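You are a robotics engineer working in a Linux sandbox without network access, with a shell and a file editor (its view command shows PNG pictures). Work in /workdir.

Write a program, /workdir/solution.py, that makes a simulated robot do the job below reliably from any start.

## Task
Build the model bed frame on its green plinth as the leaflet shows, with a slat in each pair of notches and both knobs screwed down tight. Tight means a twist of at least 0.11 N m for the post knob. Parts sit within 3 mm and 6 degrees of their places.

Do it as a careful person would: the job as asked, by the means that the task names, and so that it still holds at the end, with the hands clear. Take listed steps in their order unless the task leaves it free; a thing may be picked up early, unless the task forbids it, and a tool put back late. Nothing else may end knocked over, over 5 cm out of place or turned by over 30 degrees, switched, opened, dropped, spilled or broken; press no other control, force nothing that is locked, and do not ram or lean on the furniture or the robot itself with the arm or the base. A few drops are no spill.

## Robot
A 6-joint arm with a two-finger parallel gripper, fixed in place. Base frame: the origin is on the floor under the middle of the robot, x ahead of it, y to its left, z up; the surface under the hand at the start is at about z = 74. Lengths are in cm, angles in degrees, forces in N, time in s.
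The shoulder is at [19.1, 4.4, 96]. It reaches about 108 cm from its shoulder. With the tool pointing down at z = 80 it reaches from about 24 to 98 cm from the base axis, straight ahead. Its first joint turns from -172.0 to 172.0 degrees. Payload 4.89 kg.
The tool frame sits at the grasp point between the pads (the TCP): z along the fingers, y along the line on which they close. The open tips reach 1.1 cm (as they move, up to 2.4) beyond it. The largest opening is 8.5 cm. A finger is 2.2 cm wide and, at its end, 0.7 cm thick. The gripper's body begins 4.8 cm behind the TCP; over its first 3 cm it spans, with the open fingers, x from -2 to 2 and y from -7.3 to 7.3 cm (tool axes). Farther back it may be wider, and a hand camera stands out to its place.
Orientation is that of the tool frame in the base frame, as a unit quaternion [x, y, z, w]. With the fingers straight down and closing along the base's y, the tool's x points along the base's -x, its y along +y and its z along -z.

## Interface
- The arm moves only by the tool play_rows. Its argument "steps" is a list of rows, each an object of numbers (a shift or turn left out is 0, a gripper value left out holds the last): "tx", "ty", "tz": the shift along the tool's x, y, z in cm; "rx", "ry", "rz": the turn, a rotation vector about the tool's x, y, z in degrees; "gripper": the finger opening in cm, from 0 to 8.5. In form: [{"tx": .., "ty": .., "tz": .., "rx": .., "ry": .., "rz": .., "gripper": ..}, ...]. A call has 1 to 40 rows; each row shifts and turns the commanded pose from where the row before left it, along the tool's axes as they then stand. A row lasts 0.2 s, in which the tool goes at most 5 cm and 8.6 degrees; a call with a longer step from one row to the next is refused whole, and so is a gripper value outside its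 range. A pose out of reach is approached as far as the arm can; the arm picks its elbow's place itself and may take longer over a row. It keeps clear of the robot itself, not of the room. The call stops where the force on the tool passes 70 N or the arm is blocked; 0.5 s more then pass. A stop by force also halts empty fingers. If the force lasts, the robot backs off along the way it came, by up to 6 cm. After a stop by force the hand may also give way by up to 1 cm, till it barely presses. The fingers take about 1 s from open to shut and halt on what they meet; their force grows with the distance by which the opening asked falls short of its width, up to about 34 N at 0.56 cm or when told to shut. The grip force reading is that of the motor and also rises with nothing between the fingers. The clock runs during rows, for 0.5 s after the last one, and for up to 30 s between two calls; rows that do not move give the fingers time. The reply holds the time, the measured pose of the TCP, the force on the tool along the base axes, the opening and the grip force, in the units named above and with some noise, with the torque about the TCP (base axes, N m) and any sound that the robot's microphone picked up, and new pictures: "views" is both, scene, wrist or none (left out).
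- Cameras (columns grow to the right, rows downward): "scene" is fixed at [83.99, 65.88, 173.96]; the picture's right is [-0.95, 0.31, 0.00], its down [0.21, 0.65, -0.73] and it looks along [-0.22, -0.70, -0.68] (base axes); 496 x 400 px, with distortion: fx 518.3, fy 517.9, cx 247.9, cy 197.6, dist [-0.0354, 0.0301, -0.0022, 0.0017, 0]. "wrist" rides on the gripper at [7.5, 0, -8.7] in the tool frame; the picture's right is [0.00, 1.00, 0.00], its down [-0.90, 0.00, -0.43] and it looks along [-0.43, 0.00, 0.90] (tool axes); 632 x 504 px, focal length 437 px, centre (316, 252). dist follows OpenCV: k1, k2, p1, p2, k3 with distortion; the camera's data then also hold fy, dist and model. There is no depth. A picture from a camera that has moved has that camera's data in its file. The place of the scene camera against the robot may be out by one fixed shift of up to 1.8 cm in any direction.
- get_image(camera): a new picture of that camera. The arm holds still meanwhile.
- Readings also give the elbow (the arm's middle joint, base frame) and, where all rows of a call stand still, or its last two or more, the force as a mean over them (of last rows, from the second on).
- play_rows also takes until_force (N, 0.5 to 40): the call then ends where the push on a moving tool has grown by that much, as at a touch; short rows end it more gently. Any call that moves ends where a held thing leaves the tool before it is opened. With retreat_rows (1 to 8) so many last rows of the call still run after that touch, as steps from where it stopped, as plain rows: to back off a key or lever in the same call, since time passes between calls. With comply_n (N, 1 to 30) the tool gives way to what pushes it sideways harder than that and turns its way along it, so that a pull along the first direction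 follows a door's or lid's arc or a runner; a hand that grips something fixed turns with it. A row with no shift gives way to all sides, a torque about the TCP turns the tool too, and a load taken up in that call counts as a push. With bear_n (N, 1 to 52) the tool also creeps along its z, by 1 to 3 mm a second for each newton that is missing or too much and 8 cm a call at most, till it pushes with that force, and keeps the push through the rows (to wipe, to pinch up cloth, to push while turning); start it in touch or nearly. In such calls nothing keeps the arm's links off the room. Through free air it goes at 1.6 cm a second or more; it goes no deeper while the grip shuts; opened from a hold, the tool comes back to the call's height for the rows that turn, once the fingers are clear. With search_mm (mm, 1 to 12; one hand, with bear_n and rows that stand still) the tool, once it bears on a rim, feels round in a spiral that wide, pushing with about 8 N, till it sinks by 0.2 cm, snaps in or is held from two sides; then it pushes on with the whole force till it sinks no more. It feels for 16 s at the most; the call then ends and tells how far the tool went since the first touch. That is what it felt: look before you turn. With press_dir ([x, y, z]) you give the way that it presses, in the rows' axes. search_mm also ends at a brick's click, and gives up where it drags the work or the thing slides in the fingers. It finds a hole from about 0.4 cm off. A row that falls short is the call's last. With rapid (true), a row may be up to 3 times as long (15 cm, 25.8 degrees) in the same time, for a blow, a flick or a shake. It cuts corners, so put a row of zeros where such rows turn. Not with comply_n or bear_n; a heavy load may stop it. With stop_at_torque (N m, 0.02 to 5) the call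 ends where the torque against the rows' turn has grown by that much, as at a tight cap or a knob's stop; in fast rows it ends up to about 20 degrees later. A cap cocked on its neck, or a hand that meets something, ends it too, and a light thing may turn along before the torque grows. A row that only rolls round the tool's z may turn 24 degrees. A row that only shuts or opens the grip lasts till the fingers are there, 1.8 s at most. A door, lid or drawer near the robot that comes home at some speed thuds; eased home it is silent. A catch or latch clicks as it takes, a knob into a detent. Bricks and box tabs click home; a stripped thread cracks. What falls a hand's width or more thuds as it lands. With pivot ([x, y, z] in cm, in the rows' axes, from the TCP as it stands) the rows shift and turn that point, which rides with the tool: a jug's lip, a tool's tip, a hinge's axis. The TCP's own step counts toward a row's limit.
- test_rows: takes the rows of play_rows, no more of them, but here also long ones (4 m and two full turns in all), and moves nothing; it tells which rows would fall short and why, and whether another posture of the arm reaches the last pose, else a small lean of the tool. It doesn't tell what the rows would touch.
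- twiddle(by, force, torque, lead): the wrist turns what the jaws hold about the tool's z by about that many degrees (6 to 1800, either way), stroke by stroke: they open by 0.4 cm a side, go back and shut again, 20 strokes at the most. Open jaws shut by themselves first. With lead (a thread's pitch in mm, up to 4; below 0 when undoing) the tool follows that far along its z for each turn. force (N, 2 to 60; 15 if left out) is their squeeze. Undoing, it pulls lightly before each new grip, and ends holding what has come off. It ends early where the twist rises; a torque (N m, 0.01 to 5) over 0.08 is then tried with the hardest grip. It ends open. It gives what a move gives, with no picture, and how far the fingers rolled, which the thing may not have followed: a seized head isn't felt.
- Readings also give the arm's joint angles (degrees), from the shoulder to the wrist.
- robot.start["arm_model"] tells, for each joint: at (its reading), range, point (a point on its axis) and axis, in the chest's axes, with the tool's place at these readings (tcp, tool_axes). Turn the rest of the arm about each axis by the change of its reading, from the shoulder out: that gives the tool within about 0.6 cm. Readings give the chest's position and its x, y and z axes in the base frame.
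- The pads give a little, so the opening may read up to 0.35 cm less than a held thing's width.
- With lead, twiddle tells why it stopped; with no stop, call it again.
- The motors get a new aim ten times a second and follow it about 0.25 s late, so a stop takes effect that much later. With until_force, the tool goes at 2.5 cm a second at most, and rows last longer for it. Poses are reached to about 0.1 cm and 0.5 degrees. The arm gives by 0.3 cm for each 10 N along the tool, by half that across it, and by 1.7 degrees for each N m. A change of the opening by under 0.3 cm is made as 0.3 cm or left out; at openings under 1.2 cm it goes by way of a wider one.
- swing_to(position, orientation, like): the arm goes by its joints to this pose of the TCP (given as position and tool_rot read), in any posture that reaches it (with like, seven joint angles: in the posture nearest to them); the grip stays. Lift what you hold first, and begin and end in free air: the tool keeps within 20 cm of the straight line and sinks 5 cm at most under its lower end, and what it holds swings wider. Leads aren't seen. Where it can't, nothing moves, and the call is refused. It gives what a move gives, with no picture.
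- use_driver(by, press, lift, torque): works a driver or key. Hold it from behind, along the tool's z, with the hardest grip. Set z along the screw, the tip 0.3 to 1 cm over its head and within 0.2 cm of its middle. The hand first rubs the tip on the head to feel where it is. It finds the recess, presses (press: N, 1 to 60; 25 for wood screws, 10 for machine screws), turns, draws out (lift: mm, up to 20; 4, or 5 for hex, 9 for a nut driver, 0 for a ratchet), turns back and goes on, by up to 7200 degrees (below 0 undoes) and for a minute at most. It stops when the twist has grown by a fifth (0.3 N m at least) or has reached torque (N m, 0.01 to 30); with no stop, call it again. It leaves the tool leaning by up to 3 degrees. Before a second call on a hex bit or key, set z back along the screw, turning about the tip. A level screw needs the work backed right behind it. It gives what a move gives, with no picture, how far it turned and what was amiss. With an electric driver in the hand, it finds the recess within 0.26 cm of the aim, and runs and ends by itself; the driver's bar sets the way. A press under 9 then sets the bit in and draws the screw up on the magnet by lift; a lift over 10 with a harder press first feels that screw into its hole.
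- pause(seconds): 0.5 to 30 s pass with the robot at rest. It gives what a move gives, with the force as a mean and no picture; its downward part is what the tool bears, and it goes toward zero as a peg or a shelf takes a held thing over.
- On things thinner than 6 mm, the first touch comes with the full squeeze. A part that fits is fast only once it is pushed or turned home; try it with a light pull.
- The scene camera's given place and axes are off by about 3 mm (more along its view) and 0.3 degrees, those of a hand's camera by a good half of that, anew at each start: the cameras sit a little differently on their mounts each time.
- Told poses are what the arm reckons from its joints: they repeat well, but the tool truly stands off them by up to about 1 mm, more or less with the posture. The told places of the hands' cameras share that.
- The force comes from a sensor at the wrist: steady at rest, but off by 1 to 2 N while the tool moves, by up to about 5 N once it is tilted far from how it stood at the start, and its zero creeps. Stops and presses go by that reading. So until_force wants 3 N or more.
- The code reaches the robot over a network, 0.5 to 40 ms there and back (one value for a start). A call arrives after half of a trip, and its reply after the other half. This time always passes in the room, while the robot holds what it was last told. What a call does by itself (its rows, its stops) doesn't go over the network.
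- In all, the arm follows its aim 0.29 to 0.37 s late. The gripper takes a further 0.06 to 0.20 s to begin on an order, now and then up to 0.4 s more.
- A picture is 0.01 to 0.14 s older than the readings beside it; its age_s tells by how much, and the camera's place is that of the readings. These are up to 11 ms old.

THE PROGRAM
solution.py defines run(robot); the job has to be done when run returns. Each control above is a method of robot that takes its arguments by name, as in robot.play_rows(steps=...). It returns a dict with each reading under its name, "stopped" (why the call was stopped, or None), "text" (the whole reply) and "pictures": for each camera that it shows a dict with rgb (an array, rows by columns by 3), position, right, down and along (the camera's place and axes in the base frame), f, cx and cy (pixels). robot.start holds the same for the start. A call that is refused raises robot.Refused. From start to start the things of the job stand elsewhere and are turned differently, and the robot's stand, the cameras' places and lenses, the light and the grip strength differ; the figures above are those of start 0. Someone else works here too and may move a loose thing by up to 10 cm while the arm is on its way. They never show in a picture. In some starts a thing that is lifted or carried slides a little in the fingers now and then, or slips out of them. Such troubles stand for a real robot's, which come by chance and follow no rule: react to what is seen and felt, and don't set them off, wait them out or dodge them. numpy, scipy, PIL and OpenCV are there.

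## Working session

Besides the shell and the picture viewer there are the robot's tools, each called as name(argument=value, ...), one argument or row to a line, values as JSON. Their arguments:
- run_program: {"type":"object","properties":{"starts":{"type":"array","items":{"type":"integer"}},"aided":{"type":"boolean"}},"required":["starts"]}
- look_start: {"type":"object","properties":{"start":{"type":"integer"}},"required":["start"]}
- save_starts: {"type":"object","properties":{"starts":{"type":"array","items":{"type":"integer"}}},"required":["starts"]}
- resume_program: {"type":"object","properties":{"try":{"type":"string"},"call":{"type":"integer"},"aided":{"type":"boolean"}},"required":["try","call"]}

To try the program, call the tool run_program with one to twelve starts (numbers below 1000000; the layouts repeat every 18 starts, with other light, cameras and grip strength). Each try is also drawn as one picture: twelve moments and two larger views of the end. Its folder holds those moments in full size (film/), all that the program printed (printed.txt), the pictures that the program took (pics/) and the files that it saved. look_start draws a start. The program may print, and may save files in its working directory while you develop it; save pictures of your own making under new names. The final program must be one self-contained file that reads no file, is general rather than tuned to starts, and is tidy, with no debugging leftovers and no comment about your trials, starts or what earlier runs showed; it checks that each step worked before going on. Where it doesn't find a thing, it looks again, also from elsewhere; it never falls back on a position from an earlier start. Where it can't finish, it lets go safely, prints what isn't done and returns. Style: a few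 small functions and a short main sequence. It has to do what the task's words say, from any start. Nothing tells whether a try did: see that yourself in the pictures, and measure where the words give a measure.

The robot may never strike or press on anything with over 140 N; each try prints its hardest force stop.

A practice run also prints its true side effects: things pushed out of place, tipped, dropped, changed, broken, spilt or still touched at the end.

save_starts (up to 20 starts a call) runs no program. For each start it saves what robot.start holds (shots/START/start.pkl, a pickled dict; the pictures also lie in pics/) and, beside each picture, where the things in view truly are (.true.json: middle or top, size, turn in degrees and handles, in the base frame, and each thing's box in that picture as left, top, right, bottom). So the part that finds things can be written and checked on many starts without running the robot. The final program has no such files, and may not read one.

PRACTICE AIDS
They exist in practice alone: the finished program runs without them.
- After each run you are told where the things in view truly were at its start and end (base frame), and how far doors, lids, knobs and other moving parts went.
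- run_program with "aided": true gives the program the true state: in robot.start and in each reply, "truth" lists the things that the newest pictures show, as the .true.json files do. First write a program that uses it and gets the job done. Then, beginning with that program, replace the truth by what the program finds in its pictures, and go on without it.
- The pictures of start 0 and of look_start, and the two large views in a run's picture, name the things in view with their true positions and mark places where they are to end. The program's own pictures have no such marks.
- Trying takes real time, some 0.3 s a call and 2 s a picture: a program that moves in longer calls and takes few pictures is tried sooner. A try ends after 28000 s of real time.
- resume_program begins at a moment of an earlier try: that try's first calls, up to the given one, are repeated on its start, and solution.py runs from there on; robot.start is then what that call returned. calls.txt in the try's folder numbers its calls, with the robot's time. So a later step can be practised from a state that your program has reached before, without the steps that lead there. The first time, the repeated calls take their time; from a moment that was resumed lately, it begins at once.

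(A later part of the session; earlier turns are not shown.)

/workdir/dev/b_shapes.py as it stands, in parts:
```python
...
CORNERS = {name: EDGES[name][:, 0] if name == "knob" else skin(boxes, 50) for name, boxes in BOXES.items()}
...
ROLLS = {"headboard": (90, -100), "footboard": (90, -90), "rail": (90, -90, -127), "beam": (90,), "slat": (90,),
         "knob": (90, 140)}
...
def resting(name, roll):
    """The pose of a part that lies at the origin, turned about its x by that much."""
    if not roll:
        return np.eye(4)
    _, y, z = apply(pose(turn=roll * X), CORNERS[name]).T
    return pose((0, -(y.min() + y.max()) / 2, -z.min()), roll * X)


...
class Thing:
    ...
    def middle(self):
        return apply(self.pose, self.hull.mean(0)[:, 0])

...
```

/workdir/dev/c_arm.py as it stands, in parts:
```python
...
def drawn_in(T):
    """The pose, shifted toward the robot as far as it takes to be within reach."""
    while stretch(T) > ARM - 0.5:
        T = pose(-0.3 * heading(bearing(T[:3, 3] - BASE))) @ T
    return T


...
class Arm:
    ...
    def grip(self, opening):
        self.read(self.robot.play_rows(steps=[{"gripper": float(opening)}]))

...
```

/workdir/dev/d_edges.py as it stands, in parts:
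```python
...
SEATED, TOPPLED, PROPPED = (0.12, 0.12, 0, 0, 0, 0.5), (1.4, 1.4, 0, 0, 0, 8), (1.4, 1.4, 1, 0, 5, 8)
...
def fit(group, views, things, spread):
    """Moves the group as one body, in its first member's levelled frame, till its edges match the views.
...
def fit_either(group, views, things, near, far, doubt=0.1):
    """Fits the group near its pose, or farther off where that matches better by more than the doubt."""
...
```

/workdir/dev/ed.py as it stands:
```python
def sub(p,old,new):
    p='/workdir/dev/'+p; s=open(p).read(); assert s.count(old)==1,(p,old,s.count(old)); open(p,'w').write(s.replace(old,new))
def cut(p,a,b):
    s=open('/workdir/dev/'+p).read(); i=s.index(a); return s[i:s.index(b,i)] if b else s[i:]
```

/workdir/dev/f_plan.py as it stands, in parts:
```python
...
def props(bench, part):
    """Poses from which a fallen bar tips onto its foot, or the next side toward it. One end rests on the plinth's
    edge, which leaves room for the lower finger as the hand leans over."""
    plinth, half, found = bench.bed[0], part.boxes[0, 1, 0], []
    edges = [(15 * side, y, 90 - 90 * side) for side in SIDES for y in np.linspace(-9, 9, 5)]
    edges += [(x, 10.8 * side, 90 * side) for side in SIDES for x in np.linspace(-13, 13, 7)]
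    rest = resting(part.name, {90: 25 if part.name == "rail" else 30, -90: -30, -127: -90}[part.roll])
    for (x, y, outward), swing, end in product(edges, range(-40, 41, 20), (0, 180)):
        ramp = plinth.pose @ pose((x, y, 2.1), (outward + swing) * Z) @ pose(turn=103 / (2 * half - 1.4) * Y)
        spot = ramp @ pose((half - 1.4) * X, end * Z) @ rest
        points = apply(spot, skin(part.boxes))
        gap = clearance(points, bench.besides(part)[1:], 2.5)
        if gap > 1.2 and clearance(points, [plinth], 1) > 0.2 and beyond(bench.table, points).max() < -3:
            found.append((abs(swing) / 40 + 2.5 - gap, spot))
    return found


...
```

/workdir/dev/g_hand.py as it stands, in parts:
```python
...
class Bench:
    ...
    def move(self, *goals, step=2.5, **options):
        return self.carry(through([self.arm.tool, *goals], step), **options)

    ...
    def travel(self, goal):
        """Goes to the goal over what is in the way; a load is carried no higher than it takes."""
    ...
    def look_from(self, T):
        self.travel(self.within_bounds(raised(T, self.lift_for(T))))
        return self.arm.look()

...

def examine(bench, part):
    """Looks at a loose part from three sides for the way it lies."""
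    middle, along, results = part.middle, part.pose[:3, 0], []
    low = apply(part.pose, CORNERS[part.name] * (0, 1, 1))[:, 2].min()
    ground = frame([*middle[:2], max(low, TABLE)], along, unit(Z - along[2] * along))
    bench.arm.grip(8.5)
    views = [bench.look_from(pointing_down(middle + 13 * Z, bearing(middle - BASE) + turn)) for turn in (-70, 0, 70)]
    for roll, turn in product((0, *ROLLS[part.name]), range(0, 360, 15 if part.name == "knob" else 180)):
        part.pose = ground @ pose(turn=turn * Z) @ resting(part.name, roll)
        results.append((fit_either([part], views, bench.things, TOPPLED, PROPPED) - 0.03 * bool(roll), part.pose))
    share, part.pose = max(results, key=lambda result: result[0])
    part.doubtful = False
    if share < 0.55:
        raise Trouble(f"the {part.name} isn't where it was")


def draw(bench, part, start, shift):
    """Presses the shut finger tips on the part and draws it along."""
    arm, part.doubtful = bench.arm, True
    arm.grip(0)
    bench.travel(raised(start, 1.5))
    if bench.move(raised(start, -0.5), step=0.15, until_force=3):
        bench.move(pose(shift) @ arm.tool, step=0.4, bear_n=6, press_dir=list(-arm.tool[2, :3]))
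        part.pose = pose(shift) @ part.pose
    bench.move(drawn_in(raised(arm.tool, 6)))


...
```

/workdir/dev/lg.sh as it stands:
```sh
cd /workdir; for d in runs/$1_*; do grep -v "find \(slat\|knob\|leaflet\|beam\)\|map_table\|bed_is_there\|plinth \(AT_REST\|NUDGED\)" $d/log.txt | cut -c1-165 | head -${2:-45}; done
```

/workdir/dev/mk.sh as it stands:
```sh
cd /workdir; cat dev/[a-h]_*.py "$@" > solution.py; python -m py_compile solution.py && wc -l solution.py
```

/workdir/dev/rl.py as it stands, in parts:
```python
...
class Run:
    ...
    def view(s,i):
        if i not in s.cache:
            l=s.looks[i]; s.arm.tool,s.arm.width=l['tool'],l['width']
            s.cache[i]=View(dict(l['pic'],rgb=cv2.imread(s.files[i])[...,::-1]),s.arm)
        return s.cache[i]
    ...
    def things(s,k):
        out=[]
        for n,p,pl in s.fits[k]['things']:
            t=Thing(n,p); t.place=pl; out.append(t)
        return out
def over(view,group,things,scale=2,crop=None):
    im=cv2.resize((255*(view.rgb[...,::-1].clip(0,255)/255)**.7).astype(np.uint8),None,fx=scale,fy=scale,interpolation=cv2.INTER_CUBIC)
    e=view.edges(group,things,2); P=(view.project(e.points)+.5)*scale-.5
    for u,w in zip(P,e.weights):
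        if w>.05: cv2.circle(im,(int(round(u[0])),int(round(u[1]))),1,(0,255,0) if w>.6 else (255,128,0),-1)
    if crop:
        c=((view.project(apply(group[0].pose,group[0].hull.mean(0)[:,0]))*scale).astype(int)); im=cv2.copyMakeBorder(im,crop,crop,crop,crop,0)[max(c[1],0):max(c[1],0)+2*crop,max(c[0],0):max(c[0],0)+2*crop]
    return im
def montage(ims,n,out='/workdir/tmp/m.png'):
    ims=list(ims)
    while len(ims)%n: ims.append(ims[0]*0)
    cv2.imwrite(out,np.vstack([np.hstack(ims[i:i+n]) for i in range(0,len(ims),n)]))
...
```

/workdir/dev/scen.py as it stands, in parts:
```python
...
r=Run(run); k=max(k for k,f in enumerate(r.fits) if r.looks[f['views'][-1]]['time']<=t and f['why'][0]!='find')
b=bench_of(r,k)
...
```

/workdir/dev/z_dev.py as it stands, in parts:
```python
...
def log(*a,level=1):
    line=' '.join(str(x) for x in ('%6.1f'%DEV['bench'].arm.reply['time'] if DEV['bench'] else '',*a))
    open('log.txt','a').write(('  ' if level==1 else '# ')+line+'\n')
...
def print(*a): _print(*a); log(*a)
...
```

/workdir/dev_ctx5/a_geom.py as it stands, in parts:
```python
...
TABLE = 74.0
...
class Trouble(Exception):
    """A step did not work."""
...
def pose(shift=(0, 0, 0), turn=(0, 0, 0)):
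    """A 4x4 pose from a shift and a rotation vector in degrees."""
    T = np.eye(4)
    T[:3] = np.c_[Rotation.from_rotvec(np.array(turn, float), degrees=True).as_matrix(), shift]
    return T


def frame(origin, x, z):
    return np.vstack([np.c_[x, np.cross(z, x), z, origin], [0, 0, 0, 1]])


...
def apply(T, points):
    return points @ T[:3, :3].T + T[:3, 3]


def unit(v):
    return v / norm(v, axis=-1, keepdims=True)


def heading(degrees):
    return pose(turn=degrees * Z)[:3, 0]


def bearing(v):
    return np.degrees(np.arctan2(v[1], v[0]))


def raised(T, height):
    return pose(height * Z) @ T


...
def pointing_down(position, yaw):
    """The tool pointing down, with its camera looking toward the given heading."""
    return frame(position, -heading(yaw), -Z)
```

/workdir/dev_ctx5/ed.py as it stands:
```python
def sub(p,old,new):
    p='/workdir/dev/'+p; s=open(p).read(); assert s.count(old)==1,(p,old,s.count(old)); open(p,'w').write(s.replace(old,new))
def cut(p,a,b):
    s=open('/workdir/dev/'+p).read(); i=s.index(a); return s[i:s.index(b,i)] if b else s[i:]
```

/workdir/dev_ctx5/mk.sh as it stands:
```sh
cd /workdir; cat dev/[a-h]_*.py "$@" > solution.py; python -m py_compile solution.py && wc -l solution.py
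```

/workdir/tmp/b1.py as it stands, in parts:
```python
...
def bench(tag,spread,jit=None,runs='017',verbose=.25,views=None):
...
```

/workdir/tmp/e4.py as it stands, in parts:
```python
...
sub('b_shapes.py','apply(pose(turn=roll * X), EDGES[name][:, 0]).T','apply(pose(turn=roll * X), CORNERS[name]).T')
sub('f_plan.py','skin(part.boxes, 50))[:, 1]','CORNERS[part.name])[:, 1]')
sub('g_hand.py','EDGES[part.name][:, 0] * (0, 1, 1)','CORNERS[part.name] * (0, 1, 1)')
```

```bash
cd /workdir; sh dev/lg.sh 035
```

```text
#  390.6    find rail [ 93.04 -24.43  75.3 ] 132 -90
   390.6 survey 4 10 [ 41.4 127.6  77.8 -56.6]
   390.6 rail
   434.9    examine rail roll -127 [ 92.26 -25.2   74.86] 132 truth [-0.03 -0.02  0.12] yaw 0.1 tilt 127 {0: 0.55, 90: 0.54, -90: 0.73, -127: 0.99}
#  454.2    fit take rail ROUGHLY v15 q0.99 [ 0.04  0.02 -0.02] [-0.  0.  0.] truth [-0.07 -0.03  0.15] yaw 0.1 tilt 127
#  456.6    fit take rail SEATED v16 q0.95 [-0.01  0.01 -0.02] [-0.  0.  0.] truth [-0.06 -0.04  0.16] yaw 0.1 tilt 127
   461.7    SET DOWN [ 83.9  -27.6   76.54] roll -90 hand 0 -> 37
   500.1    examine rail roll -90 [ 85.36 -28.8   75.31] 48 truth [-0.12  0.01 -0.02] yaw -0.4 tilt 90 {0: 0.47, 90: 0.72, -90: 0.98, -127: 0.69}
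#  532.4    fit take rail ROUGHLY v20 q1.00 [ 0.04 -0.    0.02] [-0. -0.  0.] truth [-0.15  0.01 -0.04] yaw -0.5 tilt 90
#  545.2    fit take rail SEATED v21 q0.99 [-0.03  0.    0.02] [ 0.  0. -0.] truth [-0.13  0.01 -0.06] yaw -0.4 tilt 90
   550.5    SET DOWN [ 81.23 -26.54  75.89] roll -30 hand 2 -> 60
   591.5    examine rail roll -90 [ 83.45 -27.22  75.3 ] 67 truth [-0.13  0.    0.11] yaw -0.4 tilt 89 {0: 0.46, 90: 0.67, -90: 0.96, -127: 0.64}
#  631.1    fit take rail ROUGHLY v25 q0.99 [ 0.03 -0.    0.04] [-0. -0.  0.] truth [-0.16  0.    0.07] yaw -0.4 tilt 89
#  645.5    fit take rail SEATED v26 q1.00 [-0.02  0.    0.01] [ 0.  0. -0.] truth [-0.15  0.    0.05] yaw -0.4 tilt 89
   650.5    SET DOWN [ 81.23 -26.54  75.89] roll -30 hand 3 -> 60
   693.6    examine rail roll -90 [ 84.02 -27.41  75.29] 64 truth [-0.13 -0.    0.07] yaw -0.6 tilt 91 {0: 0.54, 90: 0.48, -90: 0.93, -127: 0.68}
#  728.5    fit take rail ROUGHLY v30 q0.98 [ 0.   -0.    0.01] [-0.  -0.1 -0. ] truth [-0.13 -0.    0.06] yaw -0.6 tilt 91
#  741.8    fit take rail SEATED v31 q1.00 [ 0.06 -0.    0.01] [0. 0. 0.] truth [-0.19 -0.    0.05] yaw -0.6 tilt 91
   746.8    SET DOWN [ 81.23 -26.54  75.89] roll -30 hand 3 -> 60
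   788.0    examine rail roll -90 [ 83.26 -27.39  75.32] 66 truth [-0.16  0.03  0.1 ] yaw -0.5 tilt 89 {0: 0.45, 90: 0.67, -90: 0.98, -127: 0.64}
#  821.1    fit take rail ROUGHLY v35 q0.99 [-0.04  0.    0.03] [-0. -0.  0.] truth [-0.12  0.03  0.07] yaw -0.5 tilt 89
#  833.4    fit take rail SEATED v36 q1.00 [ 0.02 -0.    0.02] [ 0.  0. -0.] truth [-0.14  0.03  0.05] yaw -0.5 tilt 89
   838.7    SET DOWN [ 81.23 -26.54  75.89] roll -30 hand 3 -> 60
   880.7    examine rail roll -90 [ 83.42 -27.21  75.3 ] 67 truth [-0.13  0.    0.08] yaw -0.1 tilt 91 {0: 0.48, 90: 0.7, -90: 1.0, -127: 0.72}
#  912.8    fit take rail ROUGHLY v40 q1.00 [ 0.01 -0.    0.03] [-0.  -0.1  0. ] truth [-0.14  0.    0.05] yaw -0.2 tilt 91
#  924.6    fit take rail SEATED v41 q1.00 [ 0.01 -0.    0.01] [ 0.  0. -0.] truth [-0.15  0.    0.04] yaw -0.2 tilt 91
   929.9    SET DOWN [ 81.23 -26.54  75.89] roll -30 hand 3 -> 60
   958.5 Trouble: no rail is in sight that can be put in.
# 1043.9    fit find_parts rail ASKEW v53 q0.63 [-0.04  0.88  0.33] [-7.9  4.8  1.6] 
# 1043.9    find rail [ 84.81 -27.95  75.3 ] 68 -90
  1043.9 survey 4 10 [ 77.8 -56.3  42.  127.5]
  1043.9 rail
  1083.9    examine rail roll -90 [ 83.29 -27.32  75.31] 68 truth [-0.11  0.01  0.06] yaw -0.6 tilt 89 {0: 0.54, 90: 0.65, -90: 0.93, -127: 0.58}
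# 1117.0    fit take rail ROUGHLY v57 q0.97 [ 0.   -0.    0.02] [-0.  -0.1 -0. ] truth [-0.11  0.01  0.04] yaw -0.6 tilt 89
# 1127.7    fit take rail SEATED v58 q1.00 [ 0.03 -0.    0.  ] [0. 0. 0.] truth [-0.14  0.01  0.03] yaw -0.6 tilt 89
  1132.7    SET DOWN [ 81.23 -26.54  75.89] roll -30 hand 3 -> 60
  1174.9    examine rail roll -90 [ 83.42 -27.21  75.31] 67 truth [-0.13  0.01  0.07] yaw 0.0 tilt 91 {0: 0.48, 90: 0.71, -90: 1.0, -127: 0.71}
# 1210.2    fit take rail ROUGHLY v62 q0.99 [-0.02  0.    0.02] [-0. -0.  0.] truth [-0.11  0.01  0.06] yaw -0.0 tilt 91
# 1223.7    fit take rail SEATED v63 q1.00 [ 0.01 -0.    0.01] [ 0.  0. -0.] truth [-0.12  0.01  0.05] yaw -0.0 tilt 91
  1228.7    SET DOWN [ 81.23 -26.54  75.89] roll -30 hand 3 -> 60
  1271.1    examine rail roll -90 [ 83.03 -27.19  75.32] 69 truth [-0.05  0.02  0.12] yaw 0.1 tilt 89 {0: 0.54, 90: 0.7, -90: 0.99, -127: 0.65}
# 1312.0    fit take rail ROUGHLY v67 q1.00 [ 0.05 -0.    0.01] [-0.  -0.1  0. ] truth [-0.1   0.02  0.11] yaw -0.0 tilt 89
# 1324.5    fit take rail SEATED v68 q1.00 [-0.04  0.    0.01] [ 0.  0. -0.] truth [-0.06  0.02  0.11] yaw 0.0 tilt 89
  1329.3    SET DOWN [ 81.23 -26.54  75.89] roll -30 hand 2 -> 60
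  1370.7    examine rail roll -90 [ 83.54 -27.31  75.3 ] 67 truth [-0.09  0.01 -0.  ] yaw 0.1 tilt 91 {0: 0.5, 90: 0.7, -90: 1.0, -127: 0.7}
```

```bash
cd /workdir; awk '$2>544 && $2<585' runs/035_start56/calls.txt; cat > tmp/x2.py <<'E'

def snap(b,tag):
    o=b.arm.robot.r.get_image(camera='wrist'); cv2.imwrite('snap_%s.png'%tag,o['pictures']['wrist']['rgb'][...,::-1])
    t=[t for t in o['truth'] if t['name']=='side rail' and t['centre'][2]<78.5]
    log('SNAP',tag,b.arm.tool[:3,3],b.arm.width,b.arm.reply['wrist_force'],[(x['centre'],x['tilt'],x['yaw']) for x in t])
def set_down(bench, spot):
    arm, part = bench.arm, bench.held
    bench.travel(raised(spot, 1.5) @ inv(bench.grip)); snap(bench,'0'); log(spot@inv(bench.grip))
    bench.move(raised(spot, -0.6) @ inv(bench.grip), step=0.1, until_force=3); snap(bench,'1')
    arm.grip(arm.width + 0.5); snap(bench,'2')
    part.pose, part.doubtful, bench.held = spot, True, None
    for k in range(3): bench.move(drawn_in(arm.tool @ pose(-1 * Z)), step=0.5); snap(bench,str(3+k))
    raise Done
def scenario(b):
    p=[t for t in b.loose if t.name=='rail'][0]; p.doubtful=True
    return True
E
./py dev/scen.py 035_start56 533 1 tmp/x2.py;  awk '$2>495 && $2<535' runs/035_start56/calls.txt
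```

```text
167 545.2 s play_rows
168 545.3 s get_image
169 547.9 s play_rows
170 549.4 s play_rows
171 550.5 s play_rows
172 560.6 s play_rows
173 565.3 s play_rows
174 570.4 s play_rows
175 571.5 s play_rows
176 573.6 s play_rows
177 574.8 s play_rows
178 576.5 s play_rows
179 578.0 s play_rows
180 583.4 s play_rows
181 583.4 s get_image
4 10 CompletedProcess(args=['sh', 'dev/mk.sh', 'dev/z_dev.py', 'tmp/y_state.py', 'tmp/x2.py'], returncode=0, stdout='1274 solution.py\n', stderr='')
160 496.0 s play_rows
161 496.0 s get_image
162 500.1 s play_rows
163 500.1 s get_image
164 520.7 s play_rows
165 532.4 s play_rows
166 532.4 s get_image
```

resume_program(
  try="035_start56",
  call=163,
  aided=true,
)

```text
start 56: the program ran to its end; ended at 590 s after 29 calls; force stops 0; side effects: none; picture: runs/036_start56/film.png
truly, at the start (base frame, cm): model plinth middle [71.3, -44.4, 74.9], turned 139.0 degrees; model headboard middle [100.2, -27.4, 80.8], turned -134.0 degrees; model footboard middle [49.9, -54.0, 77.6], turned -113.0 degrees; side rail middle [81.0, -31.3, 75.5], turned 130.0 degrees; side rail middle [87.6, -30.2, 75.5], turned 138.0 degrees; center beam middle [62.2, -23.1, 74.8], turned -136.0 degrees; bed slat middle [41.2, -58.5, 74.4], turned -129.0 degrees; bed slat middle [28.2, -73.5, 74.4], turned -138.0 degrees; bed slat middle [30.5, -66.2, 74.4], turned -110.0 degrees; bed slat middle [67.6, -72.8, 74.4], turned 51.0 degrees; bed slat middle [53.5, -76.0, 74.4], turned -108.0 degrees; bed slat middle [37.4, -60.9, 74.4], turned -136.0 degrees; post knob middle [91.5, -15.8, 75.4], turned -1.0 degrees; post knob middle [88.2, -5.5, 75.4], turned -119.0 degrees
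truly, at the end (base frame, cm): model plinth middle [71.3, -44.4, 74.9], turned 139.0 degrees; model headboard middle [62.4, -36.6, 81.8], turned -41.0 degrees; model footboard middle [80.2, -52.2, 78.6], turned 139.0 degrees; side rail middle [66.4, -50.2, 79.5], turned -41.0 degrees; side rail middle [83.2, -27.3, 75.3], turned -112.0 degrees; center beam middle [62.2, -23.1, 74.8], turned -136.0 degrees; bed slat middle [41.2, -58.5, 74.4], turned -129.0 degrees; bed slat middle [28.2, -73.5, 74.4], turned -138.0 degrees; bed slat middle [30.5, -66.2, 74.4], turned -110.0 degrees; bed slat middle [67.6, -72.8, 74.4], turned 51.0 degrees; bed slat middle [53.5, -76.0, 74.4], turned -108.0 degrees; bed slat middle [37.4, -60.9, 74.4], turned -136.0 degrees; post knob middle [91.5, -15.8, 75.4], turned -1.0 degrees; post knob middle [88.2, -5.5, 75.4], turned -119.0 degrees; bed frame leaflet middle [96.1, -63.2, 87.3], turned -142.0 degrees
```

```bash
cd /workdir; sh dev/lg.sh 036; ls runs/036_start56; ./py - <<'E'
from rl import *
montage([cv2.imread(f'/workdir/runs/036_start56/snap_{k}.png')[100:,100:532] for k in range(6)],3)
E
```

```text
   502.8 rail
   518.7    examine rail roll -90 [ 85.34 -28.78  75.31] -132 truth [0.12 0.01 0.05] yaw -0.4 tilt 90 {0: 0.44, 90: 0.64, -90: 0.82, -127: 0.67}
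#  555.2    fit take rail ROUGHLY v3 q0.94 [0.05 0.   0.  ] [ 0. -0.  0.] truth [0.07 0.01 0.05] yaw -0.5 tilt 90
#  568.3    fit take rail SEATED v4 q0.95 [-0.02 -0.    0.04] [ 0. -0.  0.] truth [0.08 0.01 0.01] yaw -0.5 tilt 90
   579.8 SNAP 0 [ 80.73 -26.21  79.44] 3.0 [-1.1, -0.1, -1.0] [([82.2, -26.9, 78.4], 31, -110.0)]
   579.8 [[  0.36   0.49   0.8   80.77]
 [  0.93  -0.11  -0.35 -26.17]
 [ -0.08   0.86  -0.5   77.93]
 [  0.     0.     0.     1.  ]]
   585.2 SNAP 1 [ 80.78 -26.25  77.52] 3.0 [-1.2, -0.1, 0.4] [([82.2, -26.9, 76.5], 30, -110.0)]
   586.4 SNAP 2 [ 80.78 -26.25  77.52] 3.48 [-1.2, -0.3, -0.3] [([83.2, -27.3, 75.3], 91, -112.0)]
   587.8 SNAP 3 [ 80.04 -25.84  77.97] 3.48 [-0.9, -0.4, -0.5] [([83.2, -27.3, 75.3], 91, -112.0)]
   589.0 SNAP 4 [ 79.21 -25.49  78.49] 3.48 [-1.0, -1.0, -0.8] [([83.2, -27.3, 75.3], 91, -112.0)]
   590.4 SNAP 5 [ 78.43 -25.17  78.97] 3.48 [-1.0, -0.6, -0.6] [([83.2, -27.3, 75.3], 91, -112.0)]
   590.4 real 125 s cpu 41
calls.txt
film
film.png
log.txt
pics
printed.txt
snap_0.png
snap_1.png
snap_2.png
snap_3.png
snap_4.png
snap_5.png
solution.py
state.pkl
```

View /workdir/tmp/m.png

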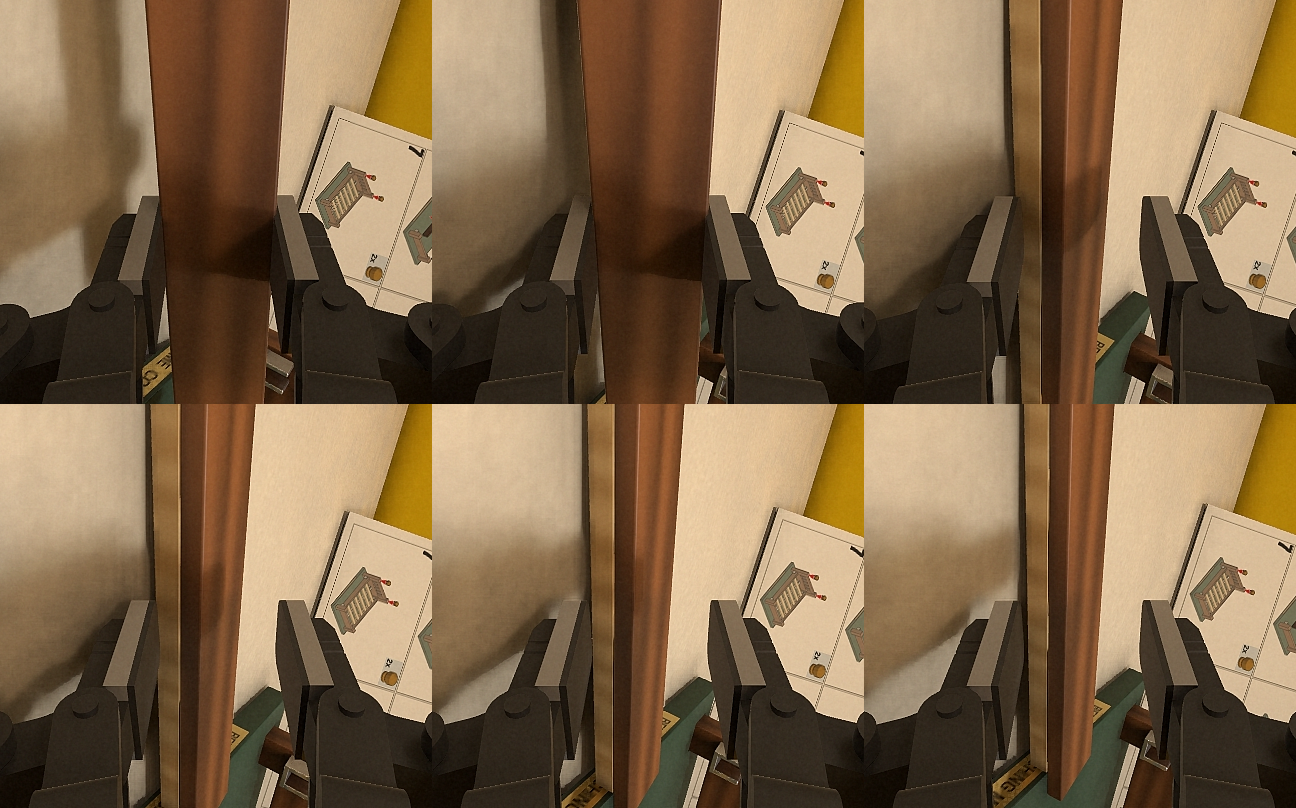

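```bash
cd /workdir; cat > tmp/e.py <<'E'
from ed import *
sub('f_plan.py','''    rest = resting(part.name, {90: 25 if part.name == "rail" else 30, -90: -30, -127: -90}[part.roll])
''','''    roll, lap = {90: (25 if part.name == "rail" else 30, 1.4), -90: (-28, 2.4), -127: (-90, 2.4)}[part.roll]
''')
sub('f_plan.py','''pose(turn=103 / (2 * half - 1.4) * Y)
        spot = ramp @ pose((half - 1.4) * X, end * Z) @ rest
''','''pose(turn=103 / (2 * half - lap) * Y)
        spot = ramp @ pose((half - lap) * X, end * Z) @ resting(part.name, roll)
''')
E
./py tmp/e.py; cat > tmp/x3.py <<'E'

def scenario(b):
    for p in b.loose: p.doubtful=p.name=='rail'
    return True
E
./py dev/scen.py 035_start56 533 1 tmp/x3.py
```

```text
4 10 CompletedProcess(args=['sh', 'dev/mk.sh', 'dev/z_dev.py', 'tmp/y_state.py', 'tmp/x3.py'], returncode=0, stdout='1262 solution.py\n', stderr='')
```

resume_program(
  try="035_start56",
  call=163,
  aided=true,
)

```text
start 56: the program ran to its end; ended at 743 s after 71 calls; force stops 0; side effects: none; picture: runs/037_start56/film.png
truly, at the start (base frame, cm): model plinth middle [71.3, -44.4, 74.9], turned 139.0 degrees; model headboard middle [100.2, -27.4, 80.8], turned -134.0 degrees; model footboard middle [49.9, -54.0, 77.6], turned -113.0 degrees; side rail middle [81.0, -31.3, 75.5], turned 130.0 degrees; side rail middle [87.6, -30.2, 75.5], turned 138.0 degrees; center beam middle [62.2, -23.1, 74.8], turned -136.0 degrees; bed slat middle [41.2, -58.5, 74.4], turned -129.0 degrees; bed slat middle [28.2, -73.5, 74.4], turned -138.0 degrees; bed slat middle [30.5, -66.2, 74.4], turned -110.0 degrees; bed slat middle [67.6, -72.8, 74.4], turned 51.0 degrees; bed slat middle [53.5, -76.0, 74.4], turned -108.0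 degrees; bed slat middle [37.4, -60.9, 74.4], turned -136.0 degrees; post knob middle [91.5, -15.8, 75.4], turned -1.0 degrees; post knob middle [88.2, -5.5, 75.4], turned -119.0 degrees
truly, at the end (base frame, cm): model plinth middle [71.3, -44.4, 74.9], turned 139.0 degrees; model headboard middle [62.4, -36.6, 81.8], turned -41.0 degrees; model footboard middle [80.2, -52.1, 78.6], turned 139.0 degrees; side rail middle [66.4, -50.2, 79.5], turned -41.0 degrees; side rail middle [76.2, -38.7, 79.5], turned 139.0 degrees; center beam middle [62.2, -23.1, 74.8], turned -136.0 degrees; bed slat middle [41.2, -58.5, 74.4], turned -129.0 degrees; bed slat middle [67.6, -72.8, 74.4], turned 51.0 degrees; bed slat middle [53.5, -76.0, 74.4], turned -108.0 degrees; bed slat middle [37.4, -60.9, 74.4], turned -136.0 degrees; post knob middle [91.5, -15.8, 75.4], turned -1.0 degrees; post knob middle [88.2, -5.5, 75.4], turned -119.0 degrees; bed frame leaflet middle [96.1, -63.2, 87.3], turned -142.0 degrees
```

```bash
cd /workdir; sh dev/lg.sh 037 24
```

```text
   502.8 rail
   518.7    examine rail roll -90 [ 85.37 -28.78  75.31] 48 truth [-0.13  0.01 -0.03] yaw -0.4 tilt 90 {0: 0.46, 90: 0.63, -90: 0.98, -127: 0.71}
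#  544.0    fit take rail ROUGHLY v3 q1.00 [-0.04  0.    0.01] [-0.  -0.1 -0. ] truth [-0.09  0.01 -0.04] yaw -0.5 tilt 90
#  552.0    fit take rail SEATED v4 q0.99 [-0.    0.    0.02] [ 0.  0. -0.] truth [-0.09  0.01 -0.06] yaw -0.5 tilt 90
   557.3    SET DOWN [ 80.45 -26.01  75.89] roll -28 hand 9 -> 62
   601.1    examine rail roll -90 [ 82.45 -27.35  75.79] 47 truth [-0.07 -0.    0.01] yaw -0.6 tilt 90 {0: 0.49, 90: 0.68, -90: 0.99, -127: 0.64}
#  631.2    fit take rail ROUGHLY v8 q0.98 [ 0.   -0.    0.06] [-0. -0. -0.] truth [-0.07 -0.   -0.05] yaw -0.6 tilt 90
#  642.9    fit take rail SEATED v9 q0.98 [-0.01  0.    0.02] [-0. -0. -0.] truth [-0.05 -0.   -0.06] yaw -0.6 tilt 90
   647.9    SET DOWN [ 80.45 -26.01  75.89] roll -28 hand 11 -> 62
   691.0    examine rail roll 0 [ 80.5  -26.12  75.72] -132 truth [ 0.12 -0.29  0.78] yaw 2.0 tilt 5 {0: 0.61, 90: 0.47, -90: 0.49, -127: 0.53}
#  705.1    fit take rail ROUGHLY v13 q0.80 [-0.08 -0.35  0.02] [0.5 0.  2.6] truth [0.23 0.07 0.75] yaw -0.6 tilt 5
#  707.5    fit take rail SEATED v14 q0.73 [-0.03 -0.02  0.01] [0.  0.  0.2] truth [0.26 0.09 0.75] yaw -0.8 tilt 5
#  720.2    fit line_up rail AS_GRIPPED v15 q0.62 [-0.   -0.03  0.  ] [-0.  -0.  -0.1] truth [ 0.01  0.09 -0.1 ] yaw -0.3 tilt 3
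#  720.2    fit line_up rail SLID v15 q0.96 [-0.12 -0.03 -0.05] [0.  3.  0.1] truth [ 0.05  0.08 -0.04] yaw -0.5 tilt 3
#  727.5    down 0.02 
#  743.4    fit confirm rail SEATED v17 q0.95 [-0.05  0.04  0.  ] [0. 0. 0.] truth [ 0.07  0.05 -0.01] yaw -0.2 tilt 0
#  743.4    fit confirm rail ASKEW v17 q0.95 [-0.06  0.04  0.02] [-0.   0.1  0. ] truth [ 0.07  0.05 -0.03] yaw -0.2 tilt 0
   743.4 real 331 s cpu 84
```

```bash
cd /workdir; ./py dev/scen.py 035_start56 533 1 tmp/x2.py
```

```text
4 10 CompletedProcess(args=['sh', 'dev/mk.sh', 'dev/z_dev.py', 'tmp/y_state.py', 'tmp/x2.py'], returncode=0, stdout='1274 solution.py\n', stderr='')
```

resume_program(
  try="035_start56",
  call=163,
  aided=true,
)

```text
start 56: the program ran to its end; ended at 597 s after 30 calls; force stops 0; side effects: none; picture: runs/038_start56/film.png
truly, at the start (base frame, cm): model plinth middle [71.3, -44.4, 74.9], turned 139.0 degrees; model headboard middle [100.2, -27.4, 80.8], turned -134.0 degrees; model footboard middle [49.9, -54.0, 77.6], turned -113.0 degrees; side rail middle [81.0, -31.3, 75.5], turned 130.0 degrees; side rail middle [87.6, -30.2, 75.5], turned 138.0 degrees; center beam middle [62.2, -23.1, 74.8], turned -136.0 degrees; bed slat middle [41.2, -58.5, 74.4], turned -129.0 degrees; bed slat middle [28.2, -73.5, 74.4], turned -138.0 degrees; bed slat middle [30.5, -66.2, 74.4], turned -110.0 degrees; bed slat middle [67.6, -72.8, 74.4], turned 51.0 degrees; bed slat middle [53.5, -76.0, 74.4], turned -108.0 degrees; bed slat middle [37.4, -60.9, 74.4], turned -136.0 degrees; post knob middle [91.5, -15.8, 75.4], turned -1.0 degrees; post knob middle [88.2, -5.5, 75.4], turned -119.0 degrees
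truly, at the end (base frame, cm): model plinth middle [71.3, -44.4, 74.9], turned 139.0 degrees; model headboard middle [62.4, -36.6, 81.8], turned -41.0 degrees; model footboard middle [80.2, -52.2, 78.6], turned 139.0 degrees; side rail middle [66.4, -50.2, 79.5], turned -41.0 degrees; side rail middle [82.0, -27.4, 75.8], turned 48.0 degrees; center beam middle [62.2, -23.1, 74.8], turned -136.0 degrees; bed slat middle [41.2, -58.5, 74.4], turned -129.0 degrees; bed slat middle [28.2, -73.5, 74.4], turned -138.0 degrees; bed slat middle [30.5, -66.2, 74.4], turned -110.0 degrees; bed slat middle [67.6, -72.8, 74.4], turned 51.0 degrees; bed slat middle [53.5, -76.0, 74.4], turned -108.0 degrees; bed slat middle [37.4, -60.9, 74.4], turned -136.0 degrees; post knob middle [91.5, -15.8, 75.4], turned -1.0 degrees; post knob middle [88.2, -5.5, 75.4], turned -119.0 degrees; bed frame leaflet middle [96.1, -63.2, 87.3], turned -142.0 degrees
```

```bash
cd /workdir; sh dev/lg.sh 038; ./py - <<'E'
from rl import *
montage([cv2.imread(f'/workdir/runs/038_start56/snap_{k}.png')[:,100:532] for k in range(6)],3)
E
```

```text
   502.8 rail
   518.6    examine rail roll -90 [ 85.37 -28.78  75.31] 48 truth [-0.13  0.01 -0.03] yaw -0.4 tilt 90 {0: 0.45, 90: 0.65, -90: 0.98, -127: 0.7}
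#  551.2    fit take rail ROUGHLY v3 q0.99 [-0.04  0.    0.03] [-0.  -0.1  0. ] truth [-0.09  0.01 -0.05] yaw -0.5 tilt 90
#  565.6    fit take rail SEATED v4 q0.98 [-0.    0.    0.01] [ 0.  0. -0.] truth [-0.09  0.01 -0.06] yaw -0.5 tilt 90
   586.8 SNAP 0 [ 79.94 -25.54  79.54] 3.0 [-1.9, -0.6, -0.3] []
   586.8 [[  0.58   0.4    0.71  79.81]
 [  0.81  -0.25  -0.53 -25.6 ]
 [ -0.04   0.88  -0.47  78.  ]
 [  0.     0.     0.     1.  ]]
   592.0 SNAP 1 [ 79.71 -25.52  77.49] 3.0 [-1.0, -0.2, 0.1] [([81.1, -26.6, 76.4], 151, 49.0)]
   593.2 SNAP 2 [ 79.71 -25.52  77.54] 3.48 [-1.1, -0.3, 0.4] [([82.0, -27.4, 75.8], 90, 48.0)]
   594.4 SNAP 3 [ 79.03 -24.96  77.83] 3.48 [-1.6, -0.7, -0.4] [([82.0, -27.4, 75.8], 90, 48.0)]
   595.6 SNAP 4 [ 78.29 -24.45  78.32] 3.48 [-1.4, -0.3, 0.1] [([82.0, -27.4, 75.8], 90, 48.0)]
   596.7 SNAP 5 [ 77.57 -23.93  78.8 ] 3.48 [-1.0, -0.2, -0.2] [([82.0, -27.4, 75.8], 90, 48.0)]
   596.7 real 147 s cpu 44
```

```bash
cd /workdir; cat > tmp/x4.py <<'E'

def scenario(b):
    p=[t for t in b.loose if t.name=='rail'][0]; b.arm.grip(8.5); a=bearing(p.pose[:3,0]); V=[]
    for back,h in ((0,13),(4,13),(4,8)):
        for turn in (90,180,270,0):
            V.append(b.look_from(pointing_down(p.middle+h*Z-back*heading(a+turn),a+turn)))
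    fit([p],V,b.things,SEATED)
    raise Done
E
./py dev/scen.py 035_start56 533 1 tmp/x4.py
```

```text
4 10 CompletedProcess(args=['sh', 'dev/mk.sh', 'dev/z_dev.py', 'tmp/y_state.py', 'tmp/x4.py'], returncode=0, stdout='1266 solution.py\n', stderr='')
```

resume_program(
  try="035_start56",
  call=163,
  aided=true,
)

```text
start 56: the program ran to its end; ended at 584 s after 30 calls; force stops 0; side effects: none; picture: runs/039_start56/film.png
truly, at the start (base frame, cm): model plinth middle [71.3, -44.4, 74.9], turned 139.0 degrees; model headboard middle [100.2, -27.4, 80.8], turned -134.0 degrees; model footboard middle [49.9, -54.0, 77.6], turned -113.0 degrees; side rail middle [81.0, -31.3, 75.5], turned 130.0 degrees; side rail middle [87.6, -30.2, 75.5], turned 138.0 degrees; center beam middle [62.2, -23.1, 74.8], turned -136.0 degrees; bed slat middle [41.2, -58.5, 74.4], turned -129.0 degrees; bed slat middle [28.2, -73.5, 74.4], turned -138.0 degrees; bed slat middle [30.5, -66.2, 74.4], turned -110.0 degrees; bed slat middle [67.6, -72.8, 74.4], turned 51.0 degrees; bed slat middle [53.5, -76.0, 74.4], turned -108.0 degrees; bed slat middle [37.4, -60.9, 74.4], turned -136.0 degrees; post knob middle [91.5, -15.8, 75.4], turned -1.0 degrees; post knob middle [88.2, -5.5, 75.4], turned -119.0 degrees
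truly, at the end (base frame, cm): model plinth middle [71.3, -44.4, 74.9], turned 139.0 degrees; model headboard middle [62.4, -36.6, 81.8], turned -41.0 degrees; model footboard middle [80.2, -52.2, 78.6], turned 139.0 degrees; side rail middle [66.4, -50.2, 79.5], turned -41.0 degrees; side rail middle [85.3, -28.9, 75.3], turned -132.0 degrees; center beam middle [62.2, -23.1, 74.8], turned -136.0 degrees; bed slat middle [28.2, -73.5, 74.4], turned -138.0 degrees; bed slat middle [30.5, -66.2, 74.4], turned -110.0 degrees; bed slat middle [67.6, -72.8, 74.4], turned 51.0 degrees; bed slat middle [53.5, -76.0, 74.4], turned -108.0 degrees; bed slat middle [37.4, -60.9, 74.4], turned -136.0 degrees; post knob middle [91.5, -15.8, 75.4], turned -1.0 degrees; post knob middle [88.2, -5.5, 75.4], turned -119.0 degrees; bed frame leaflet middle [96.1, -63.2, 87.3], turned -142.0 degrees
```

```bash
cd /workdir; cat > tmp/t1.py <<'E'
from rl import *
r=Run('039_start56'); th=r.things(0); p=th[r.fits[0]['group'][0]]; P=r.fits[0]['after']
print([ (t['yaw'],t['tilt']) for t in r.looks[0]['truth'] if t['name']=='side rail'])
flip=pose(apply(P,np.array([0,.45,1.5])))@pose(turn=180*Z)@pose(-apply(P,np.array([0,.45,1.5])))@P
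ims=[]
for ids in ([0],[2],[1],[0,1,2],[4],[6],[4,5,6],[8],[10],[8,9,10]):
    V=[r.view(i) for i in ids]; out=[]
    for Q in (P,flip):
        p.pose=Q; q=fit_either([p],V,th,TOPPLED,PROPPED); out.append('%.0f q%.2f'%(bearing(p.pose[:3,0]),q))
    print(ids,out)
p.pose=P
montage([over(r.view(i),[p],th,2,200) for i in (0,2,4,6,8,10)],3)
E
./py tmp/t1.py
```

```text
[(-41.0, 0), (-132.0, 90)]
[0] ['49 q0.80', '-132 q1.00']
[2] ['48 q1.00', '-131 q1.00']
[1] ['48 q0.97', '-132 q0.96']
[0, 1, 2] ['48 q0.91', '-132 q0.99']
[4] ['49 q0.84', '-132 q1.00']
[6] ['48 q1.00', '-131 q1.00']
[4, 5, 6] ['48 q0.90', '-132 q0.99']
[8] ['49 q0.72', '-132 q1.00']
[10] ['48 q1.00', '-131 q1.00']
[8, 9, 10] ['48 q0.86', '-132 q0.99']
```

```bash
cd /workdir; cat > tmp/t1.py <<'E'
from rl import *
r=Run('037_start56')
K=[k for k,f in enumerate(r.fits) if 'examine' in f['why'] and r.looks[f['views'][-1]]['time']>680]
for k in K[:4]:
    f=r.fits[k]; th=r.things(k); p=th[f['group'][0]]; a=Thing('rail',f['after'])
    print(f['kind'],'q%.2f'%f['q'],p.middle,p.pose[:3,0],'->',a.middle,a.pose[:3,0])
print([ t for t in r.looks[f['views'][-1]]['truth'] if t['name']=='side rail'][-1])
f=r.fits[K[0]]; th=r.things(K[0]); p=th[f['group'][0]]
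montage([over(r.view(i),[p],th,1) for i in f['views']],3)
E
./py tmp/t1.py
```

```text
TOPPLED q0.50 [ 81.769 -26.849  76.782] [-0.652 -0.753  0.088] -> [ 80.544 -26.106  76.782] [-0.669 -0.738  0.088]
PROPPED q0.61 [ 81.769 -26.849  76.782] [-0.652 -0.753  0.088] -> [ 80.499 -26.119  75.715] [-0.656 -0.729  0.195]
TOPPLED q0.58 [ 81.089 -26.26   76.782] [ 0.652  0.753 -0.088] -> [ 80.123 -26.066  76.782] [ 0.637  0.766 -0.088]
PROPPED q0.47 [ 81.089 -26.26   76.782] [ 0.652  0.753 -0.088] -> [ 80.636 -25.327  77.074] [ 0.638  0.763 -0.098]
{'name': 'side rail', 'centre': [80.3, -25.9, 76.5], 'size': [22.8, 1.7, 3.0], 'yaw': -130.0, 'tilt': 5, 'foot_top_z': [74.0, 79.0]}
```

View /workdir/tmp/m.png

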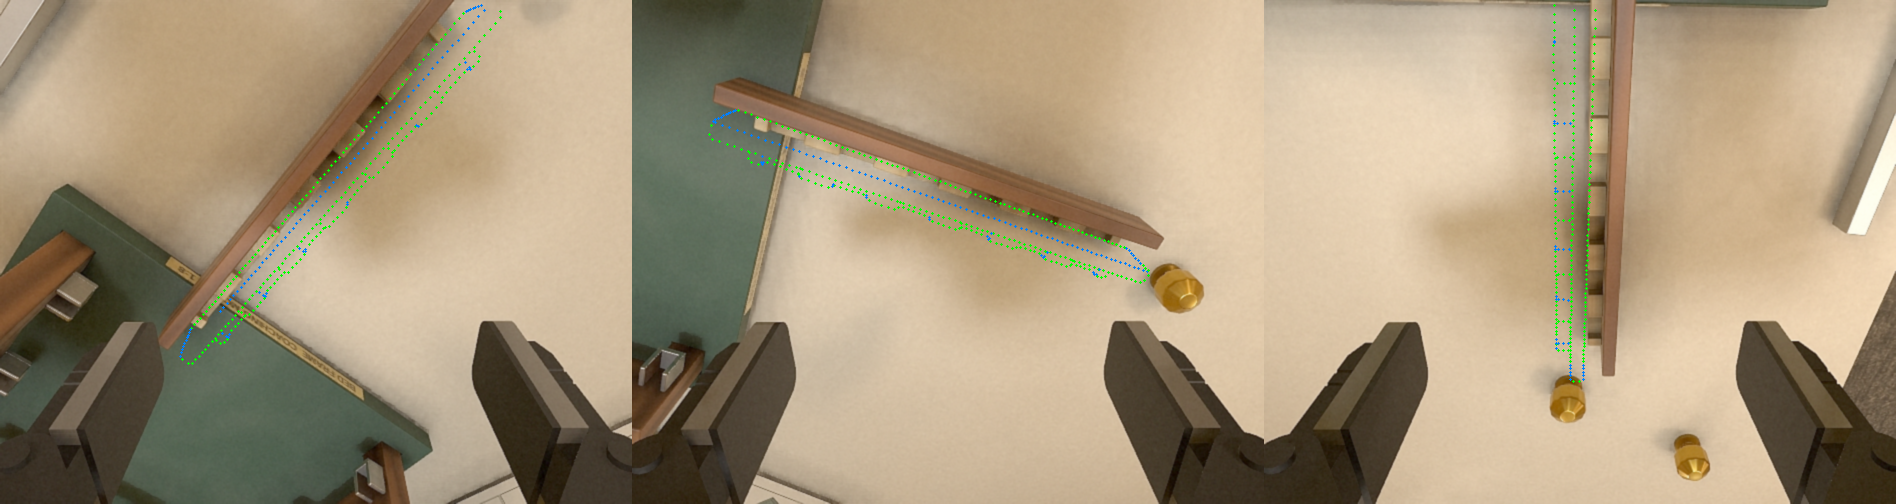

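```bash
cd /workdir; cat > tmp/e.py <<'E'
from ed import *
sub('g_hand.py',cut('g_hand.py','def examine(','def draw('),'''def examine(bench, part):
    """Looks at a loose part from three sides for the way it lies."""
    along, results = part.pose[:3, 0], []
    height = max(TABLE, apply(part.pose, CORNERS[part.name] * (0, 1, 1))[:, 2].min())
    bench.arm.grip(8.5)
    views = [bench.look_from(pointing_down(part.middle + 13 * Z, bearing(along) + turn)) for turn in (-90, 0, 90)]
    for _ in range(2):
        ground = frame([*part.middle[:2], height], along, unit(Z - along[2] * along))
        for roll, turn in product((0, *ROLLS[part.name]), range(0, 360, 15 if part.name == "knob" else 180)):
            part.pose = ground @ pose(turn=turn * Z) @ resting(part.name, roll)
            results.append((fit_either([part], views, bench.things, TOPPLED, PROPPED) - 0.03 * bool(roll), part.pose))
        share, part.pose = max(results, key=lambda result: result[0])
    part.doubtful = False
    if share < 0.55:
        raise Trouble(f"the {part.name} isn't where it was")


''')
E
./py tmp/e.py; ./py dev/scen.py 035_start56 533 1 tmp/x3.py
```

```text
4 10 CompletedProcess(args=['sh', 'dev/mk.sh', 'dev/z_dev.py', 'tmp/y_state.py', 'tmp/x3.py'], returncode=0, stdout='1263 solution.py\n', stderr='')
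```

resume_program(
  try="035_start56",
  call=163,
  aided=true,
)

```text
start 56: the program ran to its end; ended at 710 s after 54 calls; force stops 0; side effects: none; picture: runs/040_start56/film.png
truly, at the start (base frame, cm): model plinth middle [71.3, -44.4, 74.9], turned 139.0 degrees; model headboard middle [100.2, -27.4, 80.8], turned -134.0 degrees; model footboard middle [49.9, -54.0, 77.6], turned -113.0 degrees; side rail middle [81.0, -31.3, 75.5], turned 130.0 degrees; side rail middle [87.6, -30.2, 75.5], turned 138.0 degrees; center beam middle [62.2, -23.1, 74.8], turned -136.0 degrees; bed slat middle [41.2, -58.5, 74.4], turned -129.0 degrees; bed slat middle [28.2, -73.5, 74.4], turned -138.0 degrees; bed slat middle [30.5, -66.2, 74.4], turned -110.0 degrees; bed slat middle [67.6, -72.8, 74.4], turned 51.0 degrees; bed slat middle [53.5, -76.0, 74.4], turned -108.0 degrees; bed slat middle [37.4, -60.9, 74.4], turned -136.0 degrees; post knob middle [91.5, -15.8, 75.4], turned -1.0 degrees; post knob middle [88.2, -5.5, 75.4], turned -119.0 degrees
truly, at the end (base frame, cm): model plinth middle [71.3, -44.4, 74.9], turned 139.0 degrees; model headboard middle [62.4, -36.6, 81.8], turned -41.0 degrees; model footboard middle [80.1, -52.1, 78.6], turned 139.0 degrees; side rail middle [66.3, -50.1, 79.5], turned -41.0 degrees; side rail middle [76.2, -38.7, 79.5], turned 139.0 degrees; center beam middle [62.2, -23.1, 74.8], turned -136.0 degrees; bed slat middle [41.2, -58.5, 74.4], turned -129.0 degrees; bed slat middle [67.6, -72.8, 74.4], turned 51.0 degrees; bed slat middle [53.5, -76.0, 74.4], turned -108.0 degrees; bed slat middle [37.4, -60.9, 74.4], turned -136.0 degrees; post knob middle [91.5, -15.8, 75.4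], turned -1.0 degrees; post knob middle [88.2, -5.5, 75.4], turned -119.0 degrees; bed frame leaflet middle [96.1, -63.2, 87.3], turned -142.0 degrees
```

```bash
cd /workdir; sh dev/lg.sh 040 24;  ./py dev/scen.py 023_start81 232 1; awk '$1>83 && $1<87' runs/023_start81/calls.txt
```

```text
   502.8 rail
   518.8    examine rail roll -90 [ 85.35 -28.78  75.31] -132 truth [0.13 0.01 0.04] yaw -0.5 tilt 90 {0: 0.39, 90: 0.64, -90: 0.99, -127: 0.67}
#  568.2    fit take rail ROUGHLY v3 q0.97 [0.02 0.   0.03] [ 0. -0.  0.] truth [0.1  0.01 0.01] yaw -0.5 tilt 90
#  579.8    fit take rail SEATED v4 q0.96 [ 0.    0.   -0.01] [-0.  0.  0.] truth [0.1  0.01 0.03] yaw -0.5 tilt 90
   584.8    SET DOWN [ 80.45 -26.01  75.89] roll -28 hand 3 -> 62
   638.3    examine rail roll 0 [ 80.45 -25.82  76.5 ] -130 truth [ 0.01 -0.05  0.  ] yaw -0.3 tilt 5 {0: 0.97, 90: 0.56, -90: 0.58, -127: 0.56}
#  669.3    fit take rail ROUGHLY v8 q0.99 [-0.01 -0.    0.  ] [-0. -0. -0.] truth [ 0.03 -0.05  0.  ] yaw -0.3 tilt 5
#  671.8    fit take rail SEATED v9 q0.98 [-0.   -0.03  0.  ] [ 0. -0.  0.] truth [ 0.03 -0.01  0.  ] yaw -0.3 tilt 5
#  684.8    fit line_up rail AS_GRIPPED v10 q0.91 [ 0.02 -0.03 -0.  ] [ 0.   0.  -0.2] truth [0.06 0.06 0.03] yaw 0.2 tilt 0
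#  684.8    fit line_up rail SLID v10 q0.90 [ 0.07 -0.03  0.06] [-0.  -0.7 -0.2] truth [ 0.03  0.06 -0.03] yaw 0.1 tilt 0
#  694.4    down 0.01 
#  710.4    fit confirm rail SEATED v12 q0.98 [-0.    0.05  0.  ] [0. 0. 0.] truth [0.   0.05 0.03] yaw -0.2 tilt 0
#  710.4    fit confirm rail ASKEW v12 q0.97 [0.   0.05 0.03] [0.1 0.2 0. ] truth [-0.    0.05  0.  ] yaw -0.2 tilt 0
   710.4 real 249 s cpu 79
3 11 CompletedProcess(args=['sh', 'dev/mk.sh', 'dev/z_dev.py', 'tmp/y_state.py'], returncode=0, stdout='1259 solution.py\n', stderr='')
84 233.8 s play_rows
85 235.6 s play_rows
86 236.9 s play_rows
```

resume_program(
  try="023_start81",
  call=85,
  aided=true,
)

```text
start 81: the program ran to its end; ended at 445 s after 58 calls; force stops 0; side effects: none; picture: runs/041_start81/film.png
truly, at the start (base frame, cm): model plinth middle [66.7, -30.6, 74.9], turned 42.0 degrees; model headboard middle [92.6, -7.5, 80.8], turned -132.0 degrees; model footboard middle [54.0, -49.5, 77.6], turned 48.0 degrees; side rail middle [101.5, 2.6, 75.5], turned 94.0 degrees; side rail middle [85.8, -16.5, 75.5], turned -47.0 degrees; center beam middle [61.4, -11.4, 74.8], turned -142.0 degrees; bed slat middle [39.3, -39.3, 74.4], turned -167.0 degrees; bed slat middle [34.0, -59.8, 74.4], turned 49.0 degrees; bed slat middle [36.1, -52.9, 74.4], turned -120.0 degrees; bed slat middle [72.8, -46.4, 74.4], turned -56.0 degrees; bed slat middle [46.5, -76.3, 74.4], turned -140.0 degrees; bed slat middle [56.6, -61.1, 74.4], turned -137.0 degrees; post knob middle [73.8, -2.5, 75.4], turned -114.0 degrees; post knob middle [79.1, -0.4, 75.4], turned 52.0 degrees
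truly, at the end (base frame, cm): model plinth middle [66.7, -30.6, 74.9], turned 42.0 degrees; model headboard middle [58.0, -38.5, 81.8], turned 42.0 degrees; model footboard middle [75.5, -22.6, 78.6], turned -138.0 degrees; side rail middle [71.8, -36.1, 79.5], turned 42.0 degrees; side rail middle [84.8, -17.4, 74.8], turned -46.0 degrees; center beam middle [61.4, -11.4, 74.8], turned -142.0 degrees; bed slat middle [39.3, -39.3, 74.4], turned -167.0 degrees; bed slat middle [34.0, -59.8, 74.4], turned 49.0 degrees; bed slat middle [36.1, -52.9, 74.4], turned -120.0 degrees; bed slat middle [72.8, -46.4, 74.4], turned -56.0 degrees; bed slat middle [46.5, -76.3, 74.4], turned -140.0 degrees; bed slat middle [56.6, -61.1, 74.4], turned -137.0 degrees; post knob middle [73.8, -2.5, 75.4], turned -114.0 degrees; post knob middle [79.1, -0.4, 75.4], turned 52.0 degrees; bed frame leaflet middle [94.1, -56.1, 87.3], turned -134.0 degrees
```

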